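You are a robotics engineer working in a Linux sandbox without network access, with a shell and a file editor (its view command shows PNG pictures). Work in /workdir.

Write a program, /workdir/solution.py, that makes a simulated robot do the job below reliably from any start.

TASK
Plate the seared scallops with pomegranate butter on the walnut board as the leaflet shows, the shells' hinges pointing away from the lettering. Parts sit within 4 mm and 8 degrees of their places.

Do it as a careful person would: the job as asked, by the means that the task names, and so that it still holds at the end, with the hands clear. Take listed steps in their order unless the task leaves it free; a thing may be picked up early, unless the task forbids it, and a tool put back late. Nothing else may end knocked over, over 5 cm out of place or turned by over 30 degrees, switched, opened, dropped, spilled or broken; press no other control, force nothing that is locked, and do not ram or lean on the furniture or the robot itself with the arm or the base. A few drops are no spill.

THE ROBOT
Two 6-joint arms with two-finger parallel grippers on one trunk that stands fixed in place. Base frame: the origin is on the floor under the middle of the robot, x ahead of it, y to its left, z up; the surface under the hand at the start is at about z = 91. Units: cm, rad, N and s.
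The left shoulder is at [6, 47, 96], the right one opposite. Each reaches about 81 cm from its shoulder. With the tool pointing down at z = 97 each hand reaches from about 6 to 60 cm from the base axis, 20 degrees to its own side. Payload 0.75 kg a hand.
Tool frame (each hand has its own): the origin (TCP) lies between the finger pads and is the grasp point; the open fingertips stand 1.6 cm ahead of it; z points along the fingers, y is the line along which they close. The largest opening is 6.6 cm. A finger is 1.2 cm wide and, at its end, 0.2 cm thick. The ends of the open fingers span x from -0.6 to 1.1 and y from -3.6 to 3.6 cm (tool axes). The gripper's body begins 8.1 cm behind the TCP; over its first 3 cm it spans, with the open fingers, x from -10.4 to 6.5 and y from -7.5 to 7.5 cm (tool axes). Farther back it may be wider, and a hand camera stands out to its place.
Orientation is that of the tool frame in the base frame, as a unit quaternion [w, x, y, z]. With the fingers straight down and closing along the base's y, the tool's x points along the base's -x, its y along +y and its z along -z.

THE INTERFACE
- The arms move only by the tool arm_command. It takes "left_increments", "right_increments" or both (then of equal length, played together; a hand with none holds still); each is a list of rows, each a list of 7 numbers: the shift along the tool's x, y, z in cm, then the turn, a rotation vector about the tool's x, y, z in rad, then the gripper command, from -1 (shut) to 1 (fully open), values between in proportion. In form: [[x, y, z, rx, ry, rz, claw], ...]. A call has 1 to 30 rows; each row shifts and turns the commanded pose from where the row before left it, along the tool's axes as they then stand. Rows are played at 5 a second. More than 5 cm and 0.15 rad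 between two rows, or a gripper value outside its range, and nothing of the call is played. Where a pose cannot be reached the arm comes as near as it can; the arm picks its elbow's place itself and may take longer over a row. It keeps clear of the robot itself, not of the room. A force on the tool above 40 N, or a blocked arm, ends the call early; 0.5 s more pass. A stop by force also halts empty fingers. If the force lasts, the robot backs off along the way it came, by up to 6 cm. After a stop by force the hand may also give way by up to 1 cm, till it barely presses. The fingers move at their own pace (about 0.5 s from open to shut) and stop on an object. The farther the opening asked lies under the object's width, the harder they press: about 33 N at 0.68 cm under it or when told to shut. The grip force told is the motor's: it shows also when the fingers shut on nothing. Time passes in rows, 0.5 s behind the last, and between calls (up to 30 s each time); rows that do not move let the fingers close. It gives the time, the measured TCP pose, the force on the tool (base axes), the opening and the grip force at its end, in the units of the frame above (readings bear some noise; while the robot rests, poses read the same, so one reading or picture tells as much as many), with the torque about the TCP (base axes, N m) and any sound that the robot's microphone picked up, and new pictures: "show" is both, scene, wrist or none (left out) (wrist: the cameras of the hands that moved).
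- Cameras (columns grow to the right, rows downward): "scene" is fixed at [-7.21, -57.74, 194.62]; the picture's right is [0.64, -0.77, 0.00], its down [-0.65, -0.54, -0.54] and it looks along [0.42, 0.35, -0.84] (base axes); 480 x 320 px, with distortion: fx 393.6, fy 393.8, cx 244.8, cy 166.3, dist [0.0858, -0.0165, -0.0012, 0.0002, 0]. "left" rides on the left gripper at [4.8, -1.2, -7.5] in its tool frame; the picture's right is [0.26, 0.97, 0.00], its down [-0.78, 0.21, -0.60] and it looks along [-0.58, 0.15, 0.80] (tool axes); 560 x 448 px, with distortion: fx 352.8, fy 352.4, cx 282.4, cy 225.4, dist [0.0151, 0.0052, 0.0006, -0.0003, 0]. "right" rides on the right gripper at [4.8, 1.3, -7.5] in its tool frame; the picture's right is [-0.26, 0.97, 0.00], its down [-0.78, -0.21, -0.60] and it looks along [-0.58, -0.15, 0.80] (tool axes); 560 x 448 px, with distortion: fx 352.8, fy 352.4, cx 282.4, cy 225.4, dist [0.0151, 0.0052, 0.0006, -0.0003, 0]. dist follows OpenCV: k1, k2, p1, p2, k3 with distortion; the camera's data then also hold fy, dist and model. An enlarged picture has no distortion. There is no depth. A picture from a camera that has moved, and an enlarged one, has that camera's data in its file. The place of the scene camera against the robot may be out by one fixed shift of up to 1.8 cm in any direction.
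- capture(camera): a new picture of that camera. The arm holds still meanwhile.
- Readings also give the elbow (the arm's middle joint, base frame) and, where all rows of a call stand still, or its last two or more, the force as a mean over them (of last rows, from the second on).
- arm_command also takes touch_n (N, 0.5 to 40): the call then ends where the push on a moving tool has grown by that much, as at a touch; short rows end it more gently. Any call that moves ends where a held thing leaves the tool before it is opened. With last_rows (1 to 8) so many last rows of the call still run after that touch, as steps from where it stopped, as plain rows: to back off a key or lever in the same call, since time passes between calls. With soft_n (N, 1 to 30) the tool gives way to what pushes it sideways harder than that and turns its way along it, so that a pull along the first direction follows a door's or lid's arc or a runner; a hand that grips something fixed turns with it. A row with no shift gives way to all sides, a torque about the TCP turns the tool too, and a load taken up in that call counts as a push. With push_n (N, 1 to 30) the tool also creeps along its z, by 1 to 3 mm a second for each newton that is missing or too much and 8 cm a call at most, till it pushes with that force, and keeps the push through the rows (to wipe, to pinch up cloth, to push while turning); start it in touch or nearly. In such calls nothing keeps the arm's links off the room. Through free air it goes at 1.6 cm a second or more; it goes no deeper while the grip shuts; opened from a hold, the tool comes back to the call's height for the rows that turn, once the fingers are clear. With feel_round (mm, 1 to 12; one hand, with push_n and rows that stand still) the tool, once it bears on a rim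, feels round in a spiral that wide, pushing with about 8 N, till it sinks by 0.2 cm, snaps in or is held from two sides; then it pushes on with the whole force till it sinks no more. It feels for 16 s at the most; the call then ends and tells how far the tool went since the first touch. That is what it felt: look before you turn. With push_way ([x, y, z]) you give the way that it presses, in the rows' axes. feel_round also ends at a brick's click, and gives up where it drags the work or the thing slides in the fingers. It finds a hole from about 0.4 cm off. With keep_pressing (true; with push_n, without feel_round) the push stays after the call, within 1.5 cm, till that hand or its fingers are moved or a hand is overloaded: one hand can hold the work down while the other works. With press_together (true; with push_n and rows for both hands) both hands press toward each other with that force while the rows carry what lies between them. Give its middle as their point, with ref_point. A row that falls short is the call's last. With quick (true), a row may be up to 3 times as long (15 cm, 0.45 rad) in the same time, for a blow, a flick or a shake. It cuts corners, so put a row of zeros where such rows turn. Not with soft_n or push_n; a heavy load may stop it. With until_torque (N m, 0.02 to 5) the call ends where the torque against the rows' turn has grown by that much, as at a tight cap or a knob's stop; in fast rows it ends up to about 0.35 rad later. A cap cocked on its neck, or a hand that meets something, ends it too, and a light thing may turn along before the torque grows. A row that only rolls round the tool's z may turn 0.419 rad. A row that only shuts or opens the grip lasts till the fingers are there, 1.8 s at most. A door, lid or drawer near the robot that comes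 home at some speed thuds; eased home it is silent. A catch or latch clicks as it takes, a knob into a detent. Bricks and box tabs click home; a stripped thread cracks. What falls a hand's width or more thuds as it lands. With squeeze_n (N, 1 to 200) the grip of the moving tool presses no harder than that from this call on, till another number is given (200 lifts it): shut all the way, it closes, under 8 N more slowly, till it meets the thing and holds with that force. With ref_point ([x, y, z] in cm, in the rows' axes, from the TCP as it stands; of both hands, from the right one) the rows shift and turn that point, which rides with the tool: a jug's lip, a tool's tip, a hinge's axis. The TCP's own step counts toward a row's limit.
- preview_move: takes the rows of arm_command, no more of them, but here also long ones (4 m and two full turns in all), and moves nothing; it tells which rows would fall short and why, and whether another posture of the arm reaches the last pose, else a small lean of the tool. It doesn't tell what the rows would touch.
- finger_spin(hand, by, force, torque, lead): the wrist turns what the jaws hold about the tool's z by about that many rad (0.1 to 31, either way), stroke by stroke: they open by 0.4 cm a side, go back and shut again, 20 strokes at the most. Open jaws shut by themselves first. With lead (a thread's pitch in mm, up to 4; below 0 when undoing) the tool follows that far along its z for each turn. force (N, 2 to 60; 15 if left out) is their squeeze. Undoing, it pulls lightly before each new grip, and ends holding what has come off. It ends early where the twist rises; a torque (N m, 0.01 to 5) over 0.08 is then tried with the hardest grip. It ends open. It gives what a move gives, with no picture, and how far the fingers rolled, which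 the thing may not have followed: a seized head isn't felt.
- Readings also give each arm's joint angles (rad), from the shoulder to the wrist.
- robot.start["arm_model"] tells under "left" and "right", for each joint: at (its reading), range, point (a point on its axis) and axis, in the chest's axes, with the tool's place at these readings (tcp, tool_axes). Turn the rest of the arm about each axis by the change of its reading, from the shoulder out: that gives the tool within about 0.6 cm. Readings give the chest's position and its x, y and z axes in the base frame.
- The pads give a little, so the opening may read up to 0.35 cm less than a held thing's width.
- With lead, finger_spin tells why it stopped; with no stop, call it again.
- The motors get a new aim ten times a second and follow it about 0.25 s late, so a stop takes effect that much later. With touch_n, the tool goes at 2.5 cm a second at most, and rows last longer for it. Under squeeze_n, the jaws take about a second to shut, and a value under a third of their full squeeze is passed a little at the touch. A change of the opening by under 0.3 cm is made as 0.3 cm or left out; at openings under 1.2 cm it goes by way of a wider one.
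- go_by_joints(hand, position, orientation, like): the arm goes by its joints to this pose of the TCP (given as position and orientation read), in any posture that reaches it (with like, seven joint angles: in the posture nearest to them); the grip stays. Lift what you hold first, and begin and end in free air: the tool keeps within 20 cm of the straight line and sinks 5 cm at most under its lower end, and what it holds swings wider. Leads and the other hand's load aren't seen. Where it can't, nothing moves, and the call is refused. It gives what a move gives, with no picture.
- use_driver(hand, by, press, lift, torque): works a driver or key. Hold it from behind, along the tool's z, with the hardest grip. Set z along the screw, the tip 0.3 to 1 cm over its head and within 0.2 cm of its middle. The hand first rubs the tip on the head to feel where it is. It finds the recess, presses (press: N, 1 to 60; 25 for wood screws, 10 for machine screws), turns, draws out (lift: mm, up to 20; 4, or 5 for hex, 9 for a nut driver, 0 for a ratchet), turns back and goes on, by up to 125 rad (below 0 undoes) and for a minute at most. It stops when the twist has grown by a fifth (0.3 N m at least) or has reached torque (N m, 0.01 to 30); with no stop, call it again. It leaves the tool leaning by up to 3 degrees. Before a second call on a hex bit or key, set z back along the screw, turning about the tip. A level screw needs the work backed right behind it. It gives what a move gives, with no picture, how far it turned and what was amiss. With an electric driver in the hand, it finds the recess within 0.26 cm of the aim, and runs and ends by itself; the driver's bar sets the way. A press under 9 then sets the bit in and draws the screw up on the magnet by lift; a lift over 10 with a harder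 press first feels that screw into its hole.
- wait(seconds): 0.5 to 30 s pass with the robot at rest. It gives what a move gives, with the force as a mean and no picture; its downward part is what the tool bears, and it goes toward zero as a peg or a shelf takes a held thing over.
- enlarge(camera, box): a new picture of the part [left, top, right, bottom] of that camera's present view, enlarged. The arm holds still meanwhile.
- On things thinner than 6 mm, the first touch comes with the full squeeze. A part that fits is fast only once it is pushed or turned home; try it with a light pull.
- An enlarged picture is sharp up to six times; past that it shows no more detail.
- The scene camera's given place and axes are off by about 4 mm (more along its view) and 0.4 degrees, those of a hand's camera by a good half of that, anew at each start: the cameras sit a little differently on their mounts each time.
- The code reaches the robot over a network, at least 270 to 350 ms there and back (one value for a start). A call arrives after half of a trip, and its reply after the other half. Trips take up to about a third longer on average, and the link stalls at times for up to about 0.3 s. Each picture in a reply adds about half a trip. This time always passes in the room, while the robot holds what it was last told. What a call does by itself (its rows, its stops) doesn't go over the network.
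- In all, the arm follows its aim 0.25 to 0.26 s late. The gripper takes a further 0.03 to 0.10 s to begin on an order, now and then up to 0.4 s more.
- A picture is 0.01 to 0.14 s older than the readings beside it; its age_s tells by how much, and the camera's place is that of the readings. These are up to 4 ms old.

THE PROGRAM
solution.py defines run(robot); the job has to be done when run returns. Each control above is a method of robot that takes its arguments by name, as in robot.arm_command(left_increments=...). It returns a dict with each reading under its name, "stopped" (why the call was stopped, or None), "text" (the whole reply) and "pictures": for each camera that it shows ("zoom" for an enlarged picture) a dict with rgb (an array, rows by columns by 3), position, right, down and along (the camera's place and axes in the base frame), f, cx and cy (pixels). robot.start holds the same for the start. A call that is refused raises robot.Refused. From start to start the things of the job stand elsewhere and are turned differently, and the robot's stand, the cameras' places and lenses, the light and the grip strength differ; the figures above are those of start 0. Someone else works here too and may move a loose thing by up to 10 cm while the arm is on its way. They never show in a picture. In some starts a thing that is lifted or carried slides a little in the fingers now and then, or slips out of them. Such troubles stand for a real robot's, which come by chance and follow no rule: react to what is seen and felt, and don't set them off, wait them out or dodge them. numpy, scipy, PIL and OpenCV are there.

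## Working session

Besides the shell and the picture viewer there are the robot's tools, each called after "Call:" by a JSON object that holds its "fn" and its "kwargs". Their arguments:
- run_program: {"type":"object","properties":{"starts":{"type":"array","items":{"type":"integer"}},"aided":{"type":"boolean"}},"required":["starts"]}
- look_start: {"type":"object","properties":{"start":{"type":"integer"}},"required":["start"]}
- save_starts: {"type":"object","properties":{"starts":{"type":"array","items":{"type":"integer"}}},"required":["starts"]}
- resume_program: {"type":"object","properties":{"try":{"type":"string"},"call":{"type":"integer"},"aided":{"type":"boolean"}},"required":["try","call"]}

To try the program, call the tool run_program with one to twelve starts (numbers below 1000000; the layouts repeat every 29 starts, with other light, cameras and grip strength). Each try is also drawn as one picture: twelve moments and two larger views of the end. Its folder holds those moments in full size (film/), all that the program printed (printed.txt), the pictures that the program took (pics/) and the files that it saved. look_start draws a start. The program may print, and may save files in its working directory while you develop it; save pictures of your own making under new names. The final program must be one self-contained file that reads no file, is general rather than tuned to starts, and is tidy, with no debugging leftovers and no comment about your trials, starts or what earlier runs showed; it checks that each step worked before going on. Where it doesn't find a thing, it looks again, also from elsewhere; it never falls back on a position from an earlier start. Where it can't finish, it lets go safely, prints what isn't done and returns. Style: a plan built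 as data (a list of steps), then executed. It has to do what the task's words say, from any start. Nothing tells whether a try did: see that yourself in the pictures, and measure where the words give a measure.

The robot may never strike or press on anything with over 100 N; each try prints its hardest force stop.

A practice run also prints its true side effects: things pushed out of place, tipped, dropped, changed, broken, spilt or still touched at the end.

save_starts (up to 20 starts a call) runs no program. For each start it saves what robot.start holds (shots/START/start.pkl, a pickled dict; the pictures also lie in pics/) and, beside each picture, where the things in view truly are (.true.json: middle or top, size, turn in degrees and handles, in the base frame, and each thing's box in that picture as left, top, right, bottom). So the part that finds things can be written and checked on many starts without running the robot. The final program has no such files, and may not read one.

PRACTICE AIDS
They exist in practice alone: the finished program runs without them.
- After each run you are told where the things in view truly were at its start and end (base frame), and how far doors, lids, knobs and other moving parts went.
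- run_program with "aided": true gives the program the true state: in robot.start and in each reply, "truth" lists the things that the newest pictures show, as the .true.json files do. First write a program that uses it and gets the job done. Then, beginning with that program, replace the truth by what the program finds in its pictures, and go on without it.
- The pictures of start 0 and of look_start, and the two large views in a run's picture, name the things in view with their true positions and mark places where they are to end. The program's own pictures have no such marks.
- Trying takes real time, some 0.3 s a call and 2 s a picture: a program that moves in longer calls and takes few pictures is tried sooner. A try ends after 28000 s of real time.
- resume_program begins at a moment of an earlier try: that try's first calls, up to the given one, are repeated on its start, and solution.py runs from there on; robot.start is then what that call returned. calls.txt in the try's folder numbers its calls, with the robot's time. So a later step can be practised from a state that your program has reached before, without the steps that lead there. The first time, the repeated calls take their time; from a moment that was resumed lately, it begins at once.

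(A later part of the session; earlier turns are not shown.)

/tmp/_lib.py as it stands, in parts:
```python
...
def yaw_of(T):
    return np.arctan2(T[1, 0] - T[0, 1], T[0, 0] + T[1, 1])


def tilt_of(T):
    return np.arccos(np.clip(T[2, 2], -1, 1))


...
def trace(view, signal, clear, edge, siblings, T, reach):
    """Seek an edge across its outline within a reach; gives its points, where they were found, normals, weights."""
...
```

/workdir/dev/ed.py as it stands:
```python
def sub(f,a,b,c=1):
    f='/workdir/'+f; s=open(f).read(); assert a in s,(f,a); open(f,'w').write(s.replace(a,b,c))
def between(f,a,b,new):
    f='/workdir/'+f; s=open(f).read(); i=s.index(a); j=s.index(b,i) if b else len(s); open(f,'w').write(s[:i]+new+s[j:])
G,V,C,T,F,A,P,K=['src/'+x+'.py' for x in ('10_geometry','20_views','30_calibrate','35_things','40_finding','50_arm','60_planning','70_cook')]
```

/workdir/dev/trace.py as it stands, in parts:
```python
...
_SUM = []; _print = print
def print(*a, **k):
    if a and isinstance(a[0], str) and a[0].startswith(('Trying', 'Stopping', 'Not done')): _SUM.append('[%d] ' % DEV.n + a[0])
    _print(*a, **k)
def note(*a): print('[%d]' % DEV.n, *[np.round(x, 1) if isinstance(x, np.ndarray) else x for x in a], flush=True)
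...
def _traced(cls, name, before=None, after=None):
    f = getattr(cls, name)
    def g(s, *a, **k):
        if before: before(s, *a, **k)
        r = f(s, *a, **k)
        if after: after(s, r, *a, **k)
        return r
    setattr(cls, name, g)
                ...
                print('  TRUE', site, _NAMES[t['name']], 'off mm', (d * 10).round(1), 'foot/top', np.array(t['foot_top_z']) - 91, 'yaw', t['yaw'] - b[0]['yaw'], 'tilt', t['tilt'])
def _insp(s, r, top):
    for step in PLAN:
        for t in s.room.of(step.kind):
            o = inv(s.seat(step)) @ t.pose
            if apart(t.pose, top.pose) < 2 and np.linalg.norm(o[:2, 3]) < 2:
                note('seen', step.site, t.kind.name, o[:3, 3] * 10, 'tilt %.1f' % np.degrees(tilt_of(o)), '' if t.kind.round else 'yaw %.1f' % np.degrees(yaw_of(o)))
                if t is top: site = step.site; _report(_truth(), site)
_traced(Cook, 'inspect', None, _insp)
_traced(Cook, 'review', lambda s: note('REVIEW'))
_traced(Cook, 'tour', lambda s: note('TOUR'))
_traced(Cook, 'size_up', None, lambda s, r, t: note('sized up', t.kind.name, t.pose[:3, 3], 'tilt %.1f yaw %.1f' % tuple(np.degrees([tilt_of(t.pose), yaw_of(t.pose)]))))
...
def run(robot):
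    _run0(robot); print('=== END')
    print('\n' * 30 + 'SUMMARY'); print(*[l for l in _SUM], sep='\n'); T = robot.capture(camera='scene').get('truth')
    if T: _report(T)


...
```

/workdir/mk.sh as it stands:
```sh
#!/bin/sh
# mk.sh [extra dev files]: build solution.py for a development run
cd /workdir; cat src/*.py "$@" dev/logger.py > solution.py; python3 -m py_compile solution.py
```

```bash
cd /workdir; grep -rl "truly" runs/021_start31 | head; ls runs/021_start31/film; python3 - <<'E'
import sys; sys.path.insert(0,'dev')
from ed import *
sub('dev/trace.py',"""print('\\n' * 30 + 'SUMMARY')""","""print(' ' * 3000 + 'SUMMARY carries %d' % _N['carry'], 'last seen:', *['%s %.1f%s' % (k[1][:3], v[0], v[1]) for k, v in sorted(_SEEN.items())])""")
sub('dev/trace.py',"def _insp(s, r, top):","_SEEN = {}; _N = Counter()\n_traced(Cook, 'carry', lambda s, *a: _N.update(['carry']))\ndef _insp(s, r, top):")
sub('dev/trace.py',"                if t is top: site","                _SEEN[step.site, t.kind.name] = np.linalg.norm(o[:2, 3]) * 10, ('' if t.kind.round else '/%.0f' % np.degrees(yaw_of(o))) + ('' if tilt_of(o) < .01 else 't%.0f' % np.degrees(tilt_of(o)))\n                if t is top: site")
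sub('dev/trace.py',"_traced(Cook, 'tour', lambda s: note('TOUR'))","_traced(Cook, 'tour', lambda s: (note('TOUR'), DEV.n and _SUM.append('[%d] tour' % DEV.n)))")
sub('dev/trace.py',"_SUM.append('[%d] ' % DEV.n + a[0])","_SUM.append('[%d] ' % DEV.n + a[0].split('; the commanded')[0].replace('Trying again: ', ''))")
E
./mk.sh dev/trace.py
```

```text
runs/021_start31/solution.py
00_0s.png
01_43s.png
02_80s.png
03_127s.png
04_216s.png
05_316s.png
06_396s.png
07_549s.png
08_766s.png
09_1010s.png
10_1124s.png
11_1195s.png
```

Call:
{"fn": "run_program", "kwargs": {"starts": [90,33,34,35,37,38,39,41,42,43,44,45]}}

```text
start 90: the program ran to its end; ended at 1567 s after 565 calls; force stops 0; side effects: none; picture: runs/022_start90/film.png
truly, at the start (base frame, cm): walnut serving board middle [48.0, 6.9, 92.0], turned -90.0 degrees; shell dish middle [46.7, 36.2, 92.2], turned -100.0 degrees; seared king scallop middle [33.0, 20.3, 92.7], turned -86.0 degrees; pomegranate butter pat middle [36.4, -11.1, 92.3], turned -165.0 degrees; shell dish middle [32.2, 31.9, 92.2], turned 15.0 degrees; seared king scallop middle [33.6, 13.1, 92.7], turned -16.0 degrees; pomegranate butter pat middle [29.2, -10.1, 91.6], turned 161.0 degrees; shell dish middle [39.9, 48.9, 92.2], turned 56.0 degrees; seared king scallop middle [34.1, 5.9, 92.7], turned 54.0 degrees; pomegranate butter pat middle [51.8, -25.9, 91.6], turned 92.0 degrees; pomegranate jelly cup middle [48.9, -17.1, 92.8], turned 144.0 degrees; lemon half middle [41.5, -21.6, 92.5], turned -85.0 degrees; steel resting tray middle [33.6, 13.1, 91.4], turned -86.0 degrees; butter slate middle [35.5, -9.3, 91.3], turned -90.0 degrees; leaflet middle [45.4, -50.0, 104.3], turned -90.0 degrees; measuring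 jug middle [67.5, -26.0, 98.2], turned 20.0 degrees
truly, at the end (base frame, cm): walnut serving board middle [48.0, 6.9, 92.0], turned -90.0 degrees; shell dish middle [48.9, 3.8, 93.6], turned -89.0 degrees; seared king scallop middle [48.6, 3.7, 94.8], turned -96.0 degrees; pomegranate butter pat middle [48.6, 3.7, 96.7], turned -159.0 degrees; shell dish middle [48.9, 12.6, 93.6], turned -88.0 degrees; seared king scallop middle [48.6, 12.6, 94.8], turned -11.0 degrees; pomegranate butter pat middle [48.5, 12.5, 96.7], turned -174.0 degrees; shell dish middle [49.1, 21.1, 93.6], turned -89.0 degrees; seared king scallop middle [48.7, 21.1, 94.8], turned 71.0 degrees; pomegranate butter pat middle [48.7, 21.1, 96.7], turned 154.0 degrees; pomegranate jelly cup middle [50.2, -3.6, 94.2], turned 144.0 degrees; lemon half middle [45.7, -8.5, 93.9], turned -71.0 degrees; leaflet middle [45.4, -50.0, 104.3], turned -90.0 degrees; butter slate middle [35.5, -9.3, 91.3], turned -90.0 degrees
truly, parts that move: pepper mill head turns from 0 (shut) to 360 (open) degrees: -0 at the start, -0 to -0 on the way, -0 at the end; salt mill head turns from 0 (shut) to 360 (open) degrees: 0 at the start, 0 to 0 on the way, 0 at the end
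                                                                                                                                                                                                                                                                                                                                                                                                                                                                                                                                                                                                                                                                                                                                                                                                                                                                                                                                                                                                                                                                                                                                                                                                                                                                                                                                                                                                                                                                                                                                                                                                                                                                                                                                                                                                                                                                                                                                                                                                                                                                                                                                                                                                                                                                                                                                                        SUMMARY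 carries 16 last seen: jel 2.5 lem 1.6 but 0.7 sca 0.7 she 1.5/1 but 1.8 sca 1.1 she 0.8/2 but 1.1 sca 0.7 she 0.6/2
[62] the left arm was stopped: stopped in row 5 (left hand): the held thing left the tool
real s 1095 calls 565

start 33: the program ran to its end; ended at 1219 s after 478 calls; force stops 0; side effects: none; picture: runs/022_start33/film.png
truly, at the start (base frame, cm): walnut serving board middle [49.6, 13.8, 92.0], turned -89.0 degrees; shell dish middle [50.6, 47.4, 92.2], turned -94.0 degrees; seared king scallop middle [36.4, 29.8, 92.7], turned -92.0 degrees; pomegranate butter pat middle [40.0, 4.1, 91.6], turned -166.0 degrees; shell dish middle [37.8, 43.8, 92.2], turned 22.0 degrees; seared king scallop middle [36.1, 22.6, 92.7], turned -22.0 degrees; pomegranate butter pat middle [34.2, -12.0, 91.6], turned -39.0 degrees; shell dish middle [51.2, 60.3, 92.2], turned -47.0 degrees; seared king scallop middle [35.8, 15.4, 92.7], turned 48.0 degrees; pomegranate butter pat middle [34.6, 2.7, 92.3], turned -90.0 degrees; pomegranate jelly cup middle [49.8, -12.8, 92.8], turned 122.0 degrees; lemon half middle [42.6, -13.3, 92.5], turned -94.0 degrees; steel resting tray middle [36.1, 22.6, 91.4], turned -92.0 degrees; butter slate middle [34.9, -0.1, 91.3], turned -89.0 degrees; leaflet middle [45.0, -39.8, 104.3], turned -92.0 degrees; measuring jug middle [67.5, -16.0, 98.2], turned 20.0 degrees
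truly, at the end (base frame, cm): walnut serving board middle [49.6, 13.8, 92.0], turned -89.0 degrees; shell dish middle [50.4, 19.4, 93.6], turned -87.0 degrees; seared king scallop middle [49.9, 19.4, 94.8], turned -101.0 degrees; pomegranate butter pat middle [49.9, 19.4, 96.7], turned -159.0 degrees; shell dish middle [50.1, 28.1, 93.6], turned -89.0 degrees; seared king scallop middle [49.8, 28.1, 94.8], turned -11.0 degrees; pomegranate butter pat middle [50.2, 10.7, 96.7], turned -19.0 degrees; shell dish middle [50.6, 10.7, 93.6], turned -88.0 degrees; seared king scallop middle [50.4, 10.6, 94.8], turned 49.0 degrees; pomegranate butter pat middle [49.9, 28.2, 96.7], turned -71.0 degrees; pomegranate jelly cup middle [52.0, 3.3, 94.2], turned -153.0 degrees; lemon half middle [47.7, -1.9, 93.9], turned -3.0 degrees; leaflet middle [45.0, -39.8, 104.3], turned -92.0 degrees; steel resting tray middle [36.1, 22.6, 91.4], turned -92.0 degrees
truly, parts that move: salt mill head turns from 0 (shut) to 360 (open) degrees: 0 at the start, 0 to 0 on the way, 0 at the end; pepper mill head turns from 0 (shut) to 360 (open) degrees: -0 at the start, -0 to -0 on the way, -0 at the end
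                                                                                                                                                                                                                                                                                                                                                                                                                                                                                                                                                                                                                                                                                                                                                                                                                                                                                                                                                                                                                                                                                                                                                                                                                                                                                                                                                                                                                                                                                                                                                                                                                                                                                                                                                                                                                                                                                                                                                                                                                                                                                                                                                                                                                                                                                                                                                      SUMMARY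 carries 12 last seen: jel 1.3 lem 1.0 but 0.6 sca 1.3 she 1.0/-1 but 2.3 sca 1.4 she 1.1/1 but 0.8 sca 1.3 she 0.9/-0
[204] the left arm was stopped: stopped in row 7 (left hand): the held thing left the tool
real s 772 calls 478

start 34: the program ran to its end; ended at 1910 s after 725 calls; force stops 0; side effects: none; picture: runs/022_start34/film.png
truly, at the start (base frame, cm): walnut serving board middle [49.1, 7.2, 92.0], turned -88.0 degrees; shell dish middle [50.2, 33.2, 92.2], turned -62.0 degrees; seared king scallop middle [33.4, 21.2, 92.7], turned -83.0 degrees; pomegranate butter pat middle [44.4, -20.7, 91.6], turned 174.0 degrees; shell dish middle [33.2, 31.6, 92.2], turned 87.0 degrees; seared king scallop middle [34.3, 14.0, 92.7], turned -13.0 degrees; pomegranate butter pat middle [45.8, -15.4, 91.6], turned -29.0 degrees; shell dish middle [38.3, 46.8, 92.2], turned -124.0 degrees; seared king scallop middle [35.3, 6.9, 92.7], turned 57.0 degrees; pomegranate butter pat middle [30.6, -17.3, 91.6], turned 66.0 degrees; pomegranate jelly cup middle [51.7, -22.9, 92.8], turned -30.0 degrees; lemon half middle [32.2, -23.5, 92.5], turned 171.0 degrees; steel resting tray middle [34.3, 14.0, 91.4], turned -83.0 degrees; butter slate middle [35.5, -9.3, 91.3], turned -90.0 degrees; leaflet middle [40.1, -50.0, 104.3], turned -90.0 degrees; measuring jug middle [67.5, -26.0, 98.2], turned 20.0 degrees
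truly, at the end (base frame, cm): walnut serving board middle [49.1, 7.2, 92.0], turned -88.0 degrees; shell dish middle [50.1, 4.0, 93.6], turned -86.0 degrees; seared king scallop middle [49.1, 21.4, 94.8], turned -71.0 degrees; pomegranate butter pat middle [49.3, 12.7, 96.7], turned 177.0 degrees; shell dish middle [49.3, 21.4, 93.6], turned -88.0 degrees; seared king scallop middle [49.3, 12.8, 94.8], turned -10.0 degrees; pomegranate butter pat middle [49.6, 3.8, 96.7], turned -16.0 degrees; shell dish middle [49.6, 12.8, 93.6], turned -89.0 degrees; seared king scallop middle [49.8, 4.0, 94.8], turned 60.0 degrees; pomegranate butter pat middle [49.0, 21.5, 96.7], turned 143.0 degrees; pomegranate jelly cup middle [51.7, -3.2, 94.2], turned 63.0 degrees; lemon half middle [47.5, -8.5, 93.9], turned -97.0 degrees; leaflet middle [40.1, -50.0, 104.3], turned -90.0 degrees; butter slate middle [35.5, -9.3, 91.3], turned -90.0 degrees
truly, parts that move: steel roll-top box lid turns from 0 (shut) to 78 (open) degrees: -0 at the start, -0 to -0 on the way, -0 at the end; pepper mill head turns from 0 (shut) to 360 (open) degrees: -0 at the start, -0 to -0 on the way, -0 at the end
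                                                                                                                                                                                                                                                                                                                                                                                                                                                                                                                                                                                                                                                                                                                                                                                                                                                                                                                                                                                                                                                                                                                                                                                                                                                                                                                                                                                                                                                                                                                                                                                                                                                                                                                                                                                                                                                                                                                                                                                                                                                                                                                                                                                                                                                                                                                                                                       SUMMARY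 carries 21 last seen: jel 1.6 lem 0.3 but 0.5 sca 1.0 she 1.5/-0 but 1.3 sca 1.6 she 1.3/-2 but 3.2 sca 0.9 she 0.9/1
[85] the shell is not where it was.
[150] the shell is not where it was.
real s 1123 calls 725

start 35: the program ran to its end; ended at 1104 s after 412 calls; force stops 0; side effects: none; picture: runs/022_start35/film.png
truly, at the start (base frame, cm): walnut serving board middle [43.2, 8.5, 92.0], turned -91.0 degrees; shell dish middle [43.6, 37.8, 92.2], turned 122.0 degrees; seared king scallop middle [28.7, 26.1, 92.7], turned -85.0 degrees; pomegranate butter pat middle [25.5, -24.8, 91.6], turned 58.0 degrees; shell dish middle [31.4, 43.4, 92.2], turned -2.0 degrees; seared king scallop middle [29.3, 18.9, 92.7], turned -15.0 degrees; pomegranate butter pat middle [26.1, -4.2, 92.0], turned -17.0 degrees; shell dish middle [44.3, 49.2, 92.2], turned -1.0 degrees; seared king scallop middle [29.9, 11.7, 92.7], turned 55.0 degrees; pomegranate butter pat middle [31.6, 2.4, 92.3], turned 76.0 degrees; pomegranate jelly cup middle [44.4, -17.4, 92.8], turned -144.0 degrees; lemon half middle [31.7, -18.3, 92.5], turned -95.0 degrees; butter slate middle [30.2, -5.0, 91.3], turned -95.0 degrees; steel resting tray middle [29.3, 18.9, 91.4], turned -85.0 degrees; leaflet middle [39.5, -44.8, 104.3], turned -88.0 degrees; measuring jug middle [62.5, -21.0, 98.2], turned 20.0 degrees
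truly, at the end (base frame, cm): walnut serving board middle [43.2, 8.5, 92.0], turned -91.0 degrees; shell dish middle [44.2, 22.9, 93.6], turned -91.0 degrees; seared king scallop middle [43.7, 5.3, 94.8], turned -86.0 degrees; pomegranate butter pat middle [43.7, 5.3, 96.7], turned 48.0 degrees; shell dish middle [44.0, 5.3, 93.6], turned -90.0 degrees; seared king scallop middle [43.9, 22.9, 94.8], turned 3.0 degrees; pomegranate butter pat middle [43.8, 14.0, 96.7], turned 65.0 degrees; shell dish middle [44.1, 14.1, 93.6], turned -91.0 degrees; seared king scallop middle [43.9, 13.9, 94.8], turned 63.0 degrees; pomegranate butter pat middle [44.0, 22.8, 96.7], turned 109.0 degrees; pomegranate jelly cup middle [45.3, -2.1, 94.2], turned -36.0 degrees; lemon half middle [40.8, -7.0, 93.9], turned 4.0 degrees; leaflet middle [39.5, -44.8, 104.3], turned -88.0 degrees; steel resting tray middle [29.3, 18.9, 91.4], turned -85.0 degrees; butter slate middle [30.2, -5.0, 91.3], turned -95.0 degrees
truly, parts that move: salt mill head turns from 0 (shut) to 360 (open) degrees: 0 at the start, 0 to 0 on the way, 0 at the end; pepper mill head turns from 0 (shut) to 360 (open) degrees: -0 at the start, -0 to -0 on the way, -0 at the end
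                                                                                                                                                                                                                                                                                                                                                                                                                                                                                                                                                                                                                                                                                                                                                                                                                                                                                                                                                                                                                                                                                                                                                                                                                                                                                                                                                                                                                                                                                                                                                                                                                                                                                                                                                                                                                                                                                                                                                                                                                                                                                                                                                                                                                                                                                                                                                                                                        SUMMARY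 carries 12 last seen: jel 1.7 lem 1.1 but 0.9 sca 1.4 she 1.2/-0 but 1.2 sca 1.8 she 1.1/0 but 1.0 sca 1.3 she 0.9/1
[283] the butter pat is not where it was.
real s 738 calls 412

start 37: the program ran to its end; ended at 1130 s after 446 calls; force stops 0; side effects: none; picture: runs/022_start37/film.png
truly, at the start (base frame, cm): walnut serving board middle [43.3, 14.3, 92.0], turned -90.0 degrees; shell dish middle [43.7, 40.2, 92.2], turned -60.0 degrees; seared king scallop middle [28.5, 29.0, 92.7], turned -90.0 degrees; pomegranate butter pat middle [34.1, -0.3, 92.1], turned -15.0 degrees; shell dish middle [30.2, 42.9, 92.2], turned -71.0 degrees; seared king scallop middle [28.6, 21.8, 92.7], turned -20.0 degrees; pomegranate butter pat middle [37.4, -15.2, 91.6], turned -171.0 degrees; shell dish middle [42.4, 59.4, 92.2], turned -54.0 degrees; seared king scallop middle [28.6, 14.6, 92.7], turned 50.0 degrees; pomegranate butter pat middle [24.8, -1.0, 91.6], turned 134.0 degrees; pomegranate jelly cup middle [46.6, -13.5, 92.8], turned 44.0 degrees; lemon half middle [29.3, -17.4, 92.5], turned -65.0 degrees; butter slate middle [30.5, -4.3, 91.3], turned -90.0 degrees; steel resting tray middle [28.6, 21.8, 91.4], turned -90.0 degrees; leaflet middle [38.2, -44.3, 104.3], turned -93.0 degrees; measuring jug middle [62.5, -21.0, 98.2], turned 20.0 degrees
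truly, at the end (base frame, cm): walnut serving board middle [43.3, 14.3, 92.0], turned -90.0 degrees; shell dish middle [44.3, 28.7, 93.6], turned -91.0 degrees; seared king scallop middle [44.1, 28.7, 94.8], turned -73.0 degrees; shell dish middle [44.2, 11.1, 93.6], turned -90.0 degrees; seared king scallop middle [43.9, 20.0, 94.8], turned -11.0 degrees; pomegranate butter pat middle [44.0, 11.2, 96.7], turned -161.0 degrees; shell dish middle [44.2, 20.0, 93.6], turned -91.0 degrees; seared king scallop middle [44.0, 11.1, 94.8], turned 59.0 degrees; pomegranate jelly cup middle [45.4, 3.6, 94.2], turned 106.0 degrees; lemon half middle [41.1, -1.1, 93.9], turned -49.0 degrees; leaflet middle [38.2, -44.3, 104.3], turned -93.0 degrees; steel resting tray middle [28.6, 21.8, 91.4], turned -90.0 degrees; butter slate middle [30.5, -4.3, 91.3], turned -90.0 degrees
truly, parts that move: salt mill head turns from 0 (shut) to 360 (open) degrees: 0 at the start, 0 to 0 on the way, 0 at the end; pepper mill head turns from 0 (shut) to 360 (open) degrees: -0 at the start, -0 to -0 on the way, -0 at the end; steel roll-top box lid turns from 0 (shut) to 78 (open) degrees: -0 at the start, -0 to -0 on the way, -0 at the end
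                                                                                                                                                                                                                                                                                                                                                                                                                                                                                                                                                                                                                                                                                                                                                                                                                                                                                                                                                                                                                                                                                                                                                                                                                                                                                                                                                                                                                                                                                                                                                                                                                                                                                                                                                                                                                                                                                                                                                                                                                                                                                                                                                                                                                                                                                                                                                                                                            SUMMARY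 carries 12 last seen: jel 1.5 lem 1.8 but 0.7 sca 0.6 she 0.4/-0 but 0.8 sca 1.0 she 0.8/-0 but 1.3 sca 1.6 she 0.7/0
[127] the board is not where it was.
real s 747 calls 446

start 38: the program ran to its end; ended at 1154 s after 419 calls; force stops 0; side effects: none; picture: runs/022_start38/film.png
truly, at the start (base frame, cm): walnut serving board middle [44.3, 10.1, 92.0], turned -91.0 degrees; shell dish middle [46.9, 37.6, 92.2], turned 148.0 degrees; seared king scallop middle [30.5, 26.2, 92.7], turned -90.0 degrees; pomegranate butter pat middle [35.1, 3.7, 91.6], turned 152.0 degrees; shell dish middle [32.2, 36.2, 92.2], turned -6.0 degrees; seared king scallop middle [30.5, 19.0, 92.7], turned -20.0 degrees; pomegranate butter pat middle [25.3, -10.9, 91.6], turned -15.0 degrees; shell dish middle [30.4, 49.4, 92.2], turned 61.0 degrees; seared king scallop middle [30.5, 11.8, 92.7], turned 50.0 degrees; pomegranate butter pat middle [28.7, -15.8, 91.6], turned -87.0 degrees; pomegranate jelly cup middle [41.1, -17.3, 92.8], turned 153.0 degrees; lemon half middle [34.0, -19.0, 92.5], turned -90.0 degrees; steel resting tray middle [30.5, 19.0, 91.4], turned -90.0 degrees; butter slate middle [30.5, -4.3, 91.3], turned -90.0 degrees; leaflet middle [37.0, -44.3, 104.3], turned -92.0 degrees; measuring jug middle [62.5, -21.0, 98.2], turned 20.0 degrees
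truly, at the end (base frame, cm): walnut serving board middle [44.3, 10.1, 92.0], turned -91.0 degrees; shell dish middle [45.2, 7.1, 93.6], turned -90.0 degrees; seared king scallop middle [45.0, 15.9, 94.8], turned -73.0 degrees; pomegranate butter pat middle [45.2, 24.5, 96.7], turned 131.0 degrees; shell dish middle [45.5, 24.5, 93.6], turned -92.0 degrees; seared king scallop middle [45.1, 24.5, 94.8], turned 15.0 degrees; pomegranate butter pat middle [45.0, 15.9, 96.7], turned -26.0 degrees; shell dish middle [45.4, 15.8, 93.6], turned -92.0 degrees; seared king scallop middle [44.9, 7.0, 94.8], turned 56.0 degrees; pomegranate butter pat middle [44.9, 7.0, 96.7], turned -61.0 degrees; pomegranate jelly cup middle [46.3, -0.4, 94.2], turned -82.0 degrees; lemon half middle [41.9, -5.4, 93.9], turned -1.0 degrees; leaflet middle [37.0, -44.3, 104.3], turned -92.0 degrees; steel resting tray middle [30.5, 19.0, 91.4], turned -90.0 degrees; butter slate middle [30.5, -4.3, 91.3], turned -90.0 degrees
truly, parts that move: salt mill head turns from 0 (shut) to 360 (open) degrees: 0 at the start, 0 to 0 on the way, 0 at the end; pepper mill head turns from 0 (shut) to 360 (open) degrees: -0 at the start, -0 to -0 on the way, -0 at the end; steel roll-top box lid turns from 0 (shut) to 78 (open) degrees: -0 at the start, -0 to -0 on the way, -0 at the end
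                                                                                                                                                                                                                                                                                                                                                                                                                                                                                                                                                                                                                                                                                                                                                                                                                                                                                                                                                                                                                                                                                                                                                                                                                                                                                                                                                                                                                                                                                                                                                                                                                                                                                                                                                                                                                                                                                                                                                                                                                                                                                                                                                                                                                                                                                                                                                                                                                                                SUMMARY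 carries 12 last seen: jel 1.4 lem 0.7 but 1.7 sca 1.8 she 1.3/-2 but 1.9 sca 1.7 she 1.2/-1 but 0.6 sca 0.6 she 0.8/1

real s 739 calls 419

start 39: the program ran to its end; ended at 1272 s after 524 calls; force stops 0; side effects: none; picture: runs/022_start39/film.png
truly, at the start (base frame, cm): walnut serving board middle [48.9, 15.7, 92.0], turned -91.0 degrees; shell dish middle [51.0, 56.8, 92.2], turned -170.0 degrees; seared king scallop middle [35.5, 31.2, 92.7], turned -90.0 degrees; pomegranate butter pat middle [32.3, -17.3, 91.6], turned -67.0 degrees; shell dish middle [36.5, 42.3, 92.2], turned -113.0 degrees; seared king scallop middle [35.5, 24.0, 92.7], turned -20.0 degrees; pomegranate butter pat middle [37.3, -4.1, 92.0], turned -81.0 degrees; shell dish middle [38.1, 56.8, 92.2], turned 18.0 degrees; seared king scallop middle [35.5, 16.8, 92.7], turned 50.0 degrees; pomegranate butter pat middle [29.9, 9.3, 91.6], turned 133.0 degrees; pomegranate jelly cup middle [51.2, -9.4, 92.8], turned 93.0 degrees; lemon half middle [44.2, -9.1, 92.5], turned -174.0 degrees; butter slate middle [33.3, -2.5, 91.3], turned -80.0 degrees; steel resting tray middle [35.5, 24.0, 91.4], turned -90.0 degrees; leaflet middle [45.4, -40.0, 104.3], turned -90.0 degrees; measuring jug middle [67.5, -16.0, 98.2], turned 20.0 degrees
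truly, at the end (base frame, cm): walnut serving board middle [48.9, 15.7, 92.0], turned -91.0 degrees; shell dish middle [49.6, 12.6, 93.6], turned -92.0 degrees; seared king scallop middle [49.6, 21.3, 94.8], turned -99.0 degrees; pomegranate butter pat middle [49.4, 12.5, 96.7], turned -40.0 degrees; shell dish middle [50.0, 30.0, 93.6], turned -91.0 degrees; seared king scallop middle [49.8, 30.0, 94.8], turned -12.0 degrees; pomegranate butter pat middle [49.4, 21.3, 96.7], turned -64.0 degrees; shell dish middle [49.9, 21.1, 93.6], turned -89.0 degrees; seared king scallop middle [49.4, 12.5, 94.8], turned 59.0 degrees; pomegranate butter pat middle [49.7, 29.9, 96.7], turned 177.0 degrees; pomegranate jelly cup middle [51.0, 5.1, 94.2], turned 156.0 degrees; lemon half middle [46.5, 0.2, 93.9], turned -120.0 degrees; leaflet middle [45.4, -40.0, 104.3], turned -90.0 degrees; steel resting tray middle [35.5, 24.0, 91.4], turned -90.0 degrees
truly, parts that move: salt mill head turns from 0 (shut) to 360 (open) degrees: 0 at the start, 0 to 0 on the way, 0 at the end; pepper mill head turns from 0 (shut) to 360 (open) degrees: -0 at the start, -0 to -0 on the way, -0 at the end; steel roll-top box lid turns from 0 (shut) to 78 (open) degrees: -0 at the start, -0 to -0 on the way, -0 at the end
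                                                                                                                                                                                                                                                                                                                                                                                                                                                                                                                                                                                                                                                                                                                                                                                                                                                                                                                                                                                                                                                                                                                                                                                                                                                                                                                                                                                                                                                                                                                                                                                                                                                                                                                                                                                                                                                                                                                                                                                                                                                                                                                                                                                                                                                                                                                                                                                                                                                 SUMMARY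 carries 14 last seen: jel 0.7 lem 1.0 but 1.2 sca 1.6 she 0.6/0 but 1.1 sca 0.7 she 1.7/2 but 1.4 sca 0.5 she 1.1/-1

real s 815 calls 524

start 41: the program did not end by itself; ended at 134 s after 51 calls; force stops 0; side effects: none; picture: runs/022_start41/film.png
truly, at the start (base frame, cm): walnut serving board middle [54.2, 11.5, 92.0], turned -94.0 degrees; shell dish middle [55.2, 39.0, 92.2], turned -89.0 degrees; seared king scallop middle [39.8, 26.6, 92.7], turned -92.0 degrees; pomegranate butter pat middle [42.3, -6.2, 92.3], turned 54.0 degrees; shell dish middle [40.6, 37.2, 92.2], turned -105.0 degrees; seared king scallop middle [39.5, 19.4, 92.7], turned -22.0 degrees; pomegranate butter pat middle [35.9, 4.9, 91.6], turned 131.0 degrees; shell dish middle [51.5, 54.5, 92.2], turned -73.0 degrees; seared king scallop middle [39.2, 12.2, 92.7], turned 48.0 degrees; pomegranate butter pat middle [50.2, -18.7, 91.6], turned 65.0 degrees; pomegranate jelly cup middle [38.2, -18.4, 92.8], turned 20.0 degrees; lemon half middle [56.5, -13.0, 92.5], turned -12.0 degrees; steel resting tray middle [39.5, 19.4, 91.4], turned -92.0 degrees; butter slate middle [39.8, -4.6, 91.3], turned -88.0 degrees; leaflet middle [49.7, -45.4, 104.3], turned -93.0 degrees
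truly, at the end (base frame, cm): walnut serving board middle [54.2, 11.5, 92.0], turned -94.0 degrees; shell dish middle [55.2, 39.0, 92.2], turned -89.0 degrees; seared king scallop middle [39.8, 26.6, 92.7], turned -92.0 degrees; pomegranate butter pat middle [42.3, -6.2, 92.3], turned 54.0 degrees; shell dish middle [40.6, 37.2, 92.2], turned -105.0 degrees; seared king scallop middle [39.5, 19.4, 92.7], turned -22.0 degrees; pomegranate butter pat middle [35.9, 4.9, 91.6], turned 131.0 degrees; shell dish middle [51.5, 54.5, 92.2], turned -73.0 degrees; seared king scallop middle [39.2, 12.2, 92.7], turned 48.0 degrees; pomegranate butter pat middle [50.2, -18.7, 91.6], turned 65.0 degrees; pomegranate jelly cup middle [38.2, -18.4, 92.8], turned 20.0 degrees; lemon half middle [56.5, -13.0, 92.5], turned -12.0 degrees; leaflet middle [49.7, -45.4, 104.3], turned -93.0 degrees; steel resting tray middle [39.5, 19.4, 91.4], turned -92.0 degrees
truly, parts that move: salt mill head turns from 0 (shut) to 360 (open) degrees: 0 at the start, 0 to 0 on the way, 0 at the end; pepper mill head turns from 0 (shut) to 360 (open) degrees: -0 at the start, -0 to -0 on the way, -0 at the end
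[0] TOUR

start 42: the program did not end by itself; ended at 138 s after 51 calls; force stops 0; side effects: none; picture: runs/022_start42/film.png
truly, at the start (base frame, cm): walnut serving board middle [44.8, 14.3, 92.0], turned -89.0 degrees; shell dish middle [43.8, 45.7, 92.2], turned -114.0 degrees; seared king scallop middle [30.2, 25.1, 92.7], turned -97.0 degrees; pomegranate butter pat middle [32.7, -1.7, 92.3], turned -170.0 degrees; shell dish middle [32.9, 37.7, 92.2], turned 85.0 degrees; seared king scallop middle [29.3, 18.0, 92.7], turned -27.0 degrees; pomegranate butter pat middle [25.7, 2.2, 91.6], turned 169.0 degrees; shell dish middle [42.2, 61.0, 92.2], turned -35.0 degrees; seared king scallop middle [28.5, 10.8, 92.7], turned 43.0 degrees; pomegranate butter pat middle [43.9, -10.4, 91.6], turned 17.0 degrees; pomegranate jelly cup middle [45.8, -17.1, 92.8], turned -95.0 degrees; lemon half middle [27.3, -19.1, 92.5], turned -111.0 degrees; butter slate middle [30.5, -4.3, 91.3], turned -90.0 degrees; steel resting tray middle [29.3, 18.0, 91.4], turned -97.0 degrees; measuring jug middle [62.5, -21.0, 98.2], turned 20.0 degrees; steel roll-top box middle [70.6, 8.5, 100.2], turned 90.0 degrees
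truly, at the end (base frame, cm): walnut serving board middle [44.8, 14.3, 92.0], turned -89.0 degrees; shell dish middle [43.8, 45.7, 92.2], turned -114.0 degrees; seared king scallop middle [30.2, 25.1, 92.7], turned -97.0 degrees; pomegranate butter pat middle [32.7, -1.7, 92.3], turned -170.0 degrees; shell dish middle [32.9, 37.7, 92.2], turned 85.0 degrees; seared king scallop middle [29.3, 18.0, 92.7], turned -27.0 degrees; pomegranate butter pat middle [25.7, 2.2, 91.6], turned 169.0 degrees; shell dish middle [42.2, 61.0, 92.2], turned -35.0 degrees; seared king scallop middle [28.5, 10.8, 92.7], turned 43.0 degrees; pomegranate butter pat middle [43.9, -10.4, 91.6], turned 17.0 degrees; pomegranate jelly cup middle [45.8, -17.1, 92.8], turned -95.0 degrees; lemon half middle [27.3, -19.1, 92.5], turned -111.0 degrees; leaflet middle [40.6, -46.0, 104.3], turned -90.0 degrees; steel resting tray middle [29.3, 18.0, 91.4], turned -97.0 degrees; butter slate middle [30.5, -4.3, 91.3], turned -90.0 degrees
truly, parts that move: salt mill head turns from 0 (shut) to 360 (open) degrees: 0 at the start, 0 to 0 on the way, 0 at the end; pepper mill head turns from 0 (shut) to 360 (open) degrees: -0 at the start, -0 to -0 on the way, -0 at the end; steel roll-top box lid turns from 0 (shut) to 78 (open) degrees: -0 at the start, -0 to -0 on the way, -0 at the end
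[0] TOUR

start 43: the program did not end by itself; ended at 139 s after 51 calls; force stops 0; side effects: none; picture: runs/022_start43/film.png
truly, at the start (base frame, cm): walnut serving board middle [50.3, 15.6, 92.0], turned -91.0 degrees; shell dish middle [51.8, 42.1, 92.2], turned -72.0 degrees; seared king scallop middle [34.6, 31.0, 92.7], turned -80.0 degrees; pomegranate butter pat middle [33.1, -14.1, 91.6], turned -67.0 degrees; shell dish middle [36.8, 44.5, 92.2], turned -131.0 degrees; seared king scallop middle [35.8, 23.9, 92.7], turned -10.0 degrees; pomegranate butter pat middle [38.2, -0.3, 92.3], turned 138.0 degrees; shell dish middle [39.7, 60.1, 92.2], turned 89.0 degrees; seared king scallop middle [37.0, 16.8, 92.7], turned 60.0 degrees; pomegranate butter pat middle [35.3, -8.9, 92.0], turned 21.0 degrees; pomegranate jelly cup middle [51.1, -12.3, 92.8], turned 179.0 degrees; lemon half middle [43.1, -12.9, 92.5], turned -87.0 degrees; butter slate middle [35.5, 0.7, 91.3], turned -90.0 degrees; steel resting tray middle [35.8, 23.9, 91.4], turned -80.0 degrees; leaflet middle [42.9, -39.6, 104.3], turned -91.0 degrees; measuring jug middle [67.5, -16.0, 98.2], turned 20.0 degrees
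truly, at the end (base frame, cm): walnut serving board middle [50.3, 15.6, 92.0], turned -91.0 degrees; shell dish middle [51.8, 42.1, 92.2], turned -72.0 degrees; seared king scallop middle [34.6, 31.0, 92.7], turned -80.0 degrees; pomegranate butter pat middle [33.1, -14.1, 91.6], turned -67.0 degrees; shell dish middle [36.8, 44.5, 92.2], turned -131.0 degrees; seared king scallop middle [35.8, 23.9, 92.7], turned -10.0 degrees; pomegranate butter pat middle [38.2, -0.3, 92.3], turned 138.0 degrees; shell dish middle [39.7, 60.1, 92.2], turned 89.0 degrees; seared king scallop middle [37.0, 16.8, 92.7], turned 60.0 degrees; pomegranate butter pat middle [35.3, -8.9, 92.0], turned 21.0 degrees; pomegranate jelly cup middle [51.1, -12.3, 92.8], turned 179.0 degrees; lemon half middle [43.1, -12.9, 92.5], turned -87.0 degrees; leaflet middle [42.9, -39.6, 104.3], turned -91.0 degrees; steel resting tray middle [35.8, 23.9, 91.4], turned -80.0 degrees
truly, parts that move: pepper mill head turns from 0 (shut) to 360 (open) degrees: -0 at the start, -0 to -0 on the way, -0 at the end
[0] TOUR

start 44: the program ran to its end; ended at 1389 s after 536 calls; force stops 0; side effects: none; picture: runs/022_start44/film.png
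truly, at the start (base frame, cm): walnut serving board middle [47.7, 10.1, 92.0], turned -92.0 degrees; shell dish middle [52.5, 39.1, 92.2], turned 18.0 degrees; seared king scallop middle [35.4, 25.5, 92.7], turned -92.0 degrees; pomegranate butter pat middle [41.8, -17.9, 91.6], turned 96.0 degrees; shell dish middle [39.9, 40.9, 92.2], turned -110.0 degrees; seared king scallop middle [35.1, 18.3, 92.7], turned -22.0 degrees; pomegranate butter pat middle [35.7, -16.3, 91.6], turned -41.0 degrees; shell dish middle [47.3, 54.2, 92.2], turned -165.0 degrees; seared king scallop middle [34.8, 11.1, 92.7], turned 48.0 degrees; pomegranate butter pat middle [33.1, -4.4, 92.3], turned 115.0 degrees; pomegranate jelly cup middle [49.5, -13.5, 92.8], turned -169.0 degrees; lemon half middle [30.3, -25.1, 92.5], turned -20.0 degrees; steel resting tray middle [35.1, 18.3, 91.4], turned -92.0 degrees; butter slate middle [33.2, -4.1, 91.3], turned -94.0 degrees; leaflet middle [45.4, -45.0, 104.3], turned -90.0 degrees
truly, at the end (base frame, cm): walnut serving board middle [47.7, 10.1, 92.0], turned -92.0 degrees; shell dish middle [48.5, 6.9, 93.6], turned -92.0 degrees; seared king scallop middle [48.2, 7.0, 94.8], turned -112.0 degrees; pomegranate butter pat middle [48.3, 6.8, 96.7], turned 149.0 degrees; shell dish middle [48.9, 15.6, 93.6], turned -92.0 degrees; seared king scallop middle [49.0, 24.3, 94.8], turned -5.0 degrees; pomegranate butter pat middle [48.7, 15.5, 96.7], turned -17.0 degrees; shell dish middle [49.2, 24.3, 93.6], turned -91.0 degrees; seared king scallop middle [48.7, 15.6, 94.8], turned 55.0 degrees; pomegranate butter pat middle [49.0, 24.4, 96.7], turned 176.0 degrees; pomegranate jelly cup middle [49.6, -0.6, 94.2], turned -116.0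 degrees; lemon half middle [44.9, -5.4, 93.9], turned -13.0 degrees; leaflet middle [45.4, -45.0, 104.3], turned -90.0 degrees; steel resting tray middle [35.1, 18.3, 91.4], turned -92.0 degrees
truly, parts that move: salt mill head turns from 0 (shut) to 360 (open) degrees: 0 at the start, 0 to 0 on the way, 0 at the end; pepper mill head turns from 0 (shut) to 360 (open) degrees: -0 at the start, -0 to -0 on the way, -0 at the end; steel roll-top box lid turns from 0 (shut) to 78 (open) degrees: -0 at the start, -0 to -0 on the way, -0 at the end
                                                                                                                                                                                                                                                                                                                                                                                                                                                                                                                                                                                                                                                                                                                                                                                                                                                                                                                                                                                                                                                                                                                                                                                                                                                                                                                                                                                                                                                                                                                                                                                                                                                                                                                                                                                                                                                                                                                   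                                                                                                                                                                                                                                                                                                                                                                                                                                                                                                                               SUMMARY carries 14 last seen: jel 0.8 lem 0.8 but 1.5 sca 2.2 she 1.4/2 but 2.0 sca 2.5 she 1.0/0 but 1.2 sca 0.5 she 0.7/0

real s 836 calls 536

start 45: the program ran to its end; ended at 1502 s after 578 calls; force stops 0; side effects: none; picture: runs/022_start45/film.png
truly, at the start (base frame, cm): walnut serving board middle [43.8, 15.6, 92.0], turned -91.0 degrees; shell dish middle [46.4, 40.8, 92.2], turned -85.0 degrees; seared king scallop middle [29.6, 31.5, 92.7], turned -91.0 degrees; pomegranate butter pat middle [25.8, 9.4, 91.6], turned 32.0 degrees; shell dish middle [30.9, 53.4, 92.2], turned -119.0 degrees; seared king scallop middle [29.4, 24.3, 92.7], turned -21.0 degrees; pomegranate butter pat middle [25.6, -4.8, 91.6], turned -101.0 degrees; shell dish middle [46.2, 51.5, 92.2], turned -85.0 degrees; seared king scallop middle [29.3, 17.1, 92.7], turned 49.0 degrees; pomegranate butter pat middle [33.5, -5.8, 92.3], turned 34.0 degrees; leaflet middle [38.5, -40.0, 104.3], turned -90.0 degrees; steel resting tray middle [29.4, 24.3, 91.4], turned -91.0 degrees; butter slate middle [31.2, 0.3, 91.3], turned -89.0 degrees; utensil crock middle [65.0, -50.0, 99.0], turned -90.0 degrees; steel roll-top box middle [70.6, 13.5, 100.2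], turned 90.0 degrees
truly, at the end (base frame, cm): walnut serving board middle [43.8, 15.6, 92.0], turned -91.0 degrees; shell dish middle [44.8, 12.5, 93.6], turned -91.0 degrees; seared king scallop middle [44.6, 21.2, 94.8], turned -91.0 degrees; pomegranate butter pat middle [44.6, 21.1, 96.7], turned 68.0 degrees; shell dish middle [44.7, 21.3, 93.6], turned -89.0 degrees; seared king scallop middle [44.5, 30.0, 94.8], turned -2.0 degrees; pomegranate butter pat middle [44.4, 12.4, 96.7], turned -1.0 degrees; shell dish middle [44.9, 29.9, 93.6], turned -90.0 degrees; seared king scallop middle [44.6, 12.5, 94.8], turned 66.0 degrees; pomegranate butter pat middle [44.6, 30.0, 96.7], turned 70.0 degrees; pomegranate jelly cup middle [46.0, 5.1, 94.2], turned -107.0 degrees; lemon half middle [41.5, 0.2, 93.9], turned 47.0 degrees; leaflet middle [38.5, -40.0, 104.3], turned -90.0 degrees; steel resting tray middle [29.4, 24.3, 91.4], turned -91.0 degrees
truly, parts that move: steel roll-top box lid turns from 0 (shut) to 78 (open) degrees: -0 at the start, -0 to -0 on the way, -0 at the end; salt mill head turns from 0 (shut) to 360 (open) degrees: 0 at the start, 0 to 0 on the way, 0 at the end; pepper mill head turns from 0 (shut) to 360 (open) degrees: -0 at the start, -0 to -0 on the way, -0 at the end
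                                                                                                                                                                                                                                                                                                                                                                                                                                                                                                                                                                                                                                                                                                                                                                                                                                                                                                                                                                                                                                                                                                                                                                                                                                                                                                                                                                                                                                                                                                                                                                                                                                                                                                                                                                                                                                                                                                                                                                                                                                                                                                                                                                                                                                                                                                                                                                                                                                                 SUMMARY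 carries 15 last seen: jel 2.1 lem 1.7 but 1.2 sca 0.8 she 0.8/0 but 1.5 sca 1.3 she 1.0/2 but 0.2 sca 1.7 she 1.3/-0

real s 920 calls 578
```

```bash
cd /workdir && wc -l src/*.py solution.py && ls runs | tail -20 && cat runs/022_start41/printed.txt | tail -20; tail -5 runs/022_start41/calls.txt; free -m; df -h /workdir /tmp; cat /sys/fs/cgroup/memory.max 2>/dev/null; cat /sys/fs/cgroup/memory.peak 2>/dev/null; cat /sys/fs/cgroup/memory.events 2>/dev/null
```

```text
   182 src/10_geometry.py
   134 src/20_views.py
   127 src/30_calibrate.py
   200 src/35_things.py
   224 src/40_finding.py
   138 src/50_arm.py
   334 src/60_planning.py
   489 src/70_cook.py
  1949 solution.py
  3777 total
020_start32
020_start36
020_start40
020_start49
021_start31
021_start61
021_start65
021_start69
022_start33
022_start34
022_start35
022_start37
022_start38
022_start39
022_start41
022_start42
022_start43
022_start44
022_start45
022_start90
[0] TOUR
47 120.6 s arm_command
48 120.9 s capture
49 127.8 s arm_command
50 129.5 s arm_command
51 134.3 s arm_command
               total        used        free      shared  buff/cache   available
Mem:            3984         359        3073          13         782        3625
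Swap:              0           0           0
Filesystem      Size  Used Avail Use% Mounted on
/dev/vda        252G  4.4G   77G   6% /
/dev/vda        252G  4.4G   77G   6% /
```

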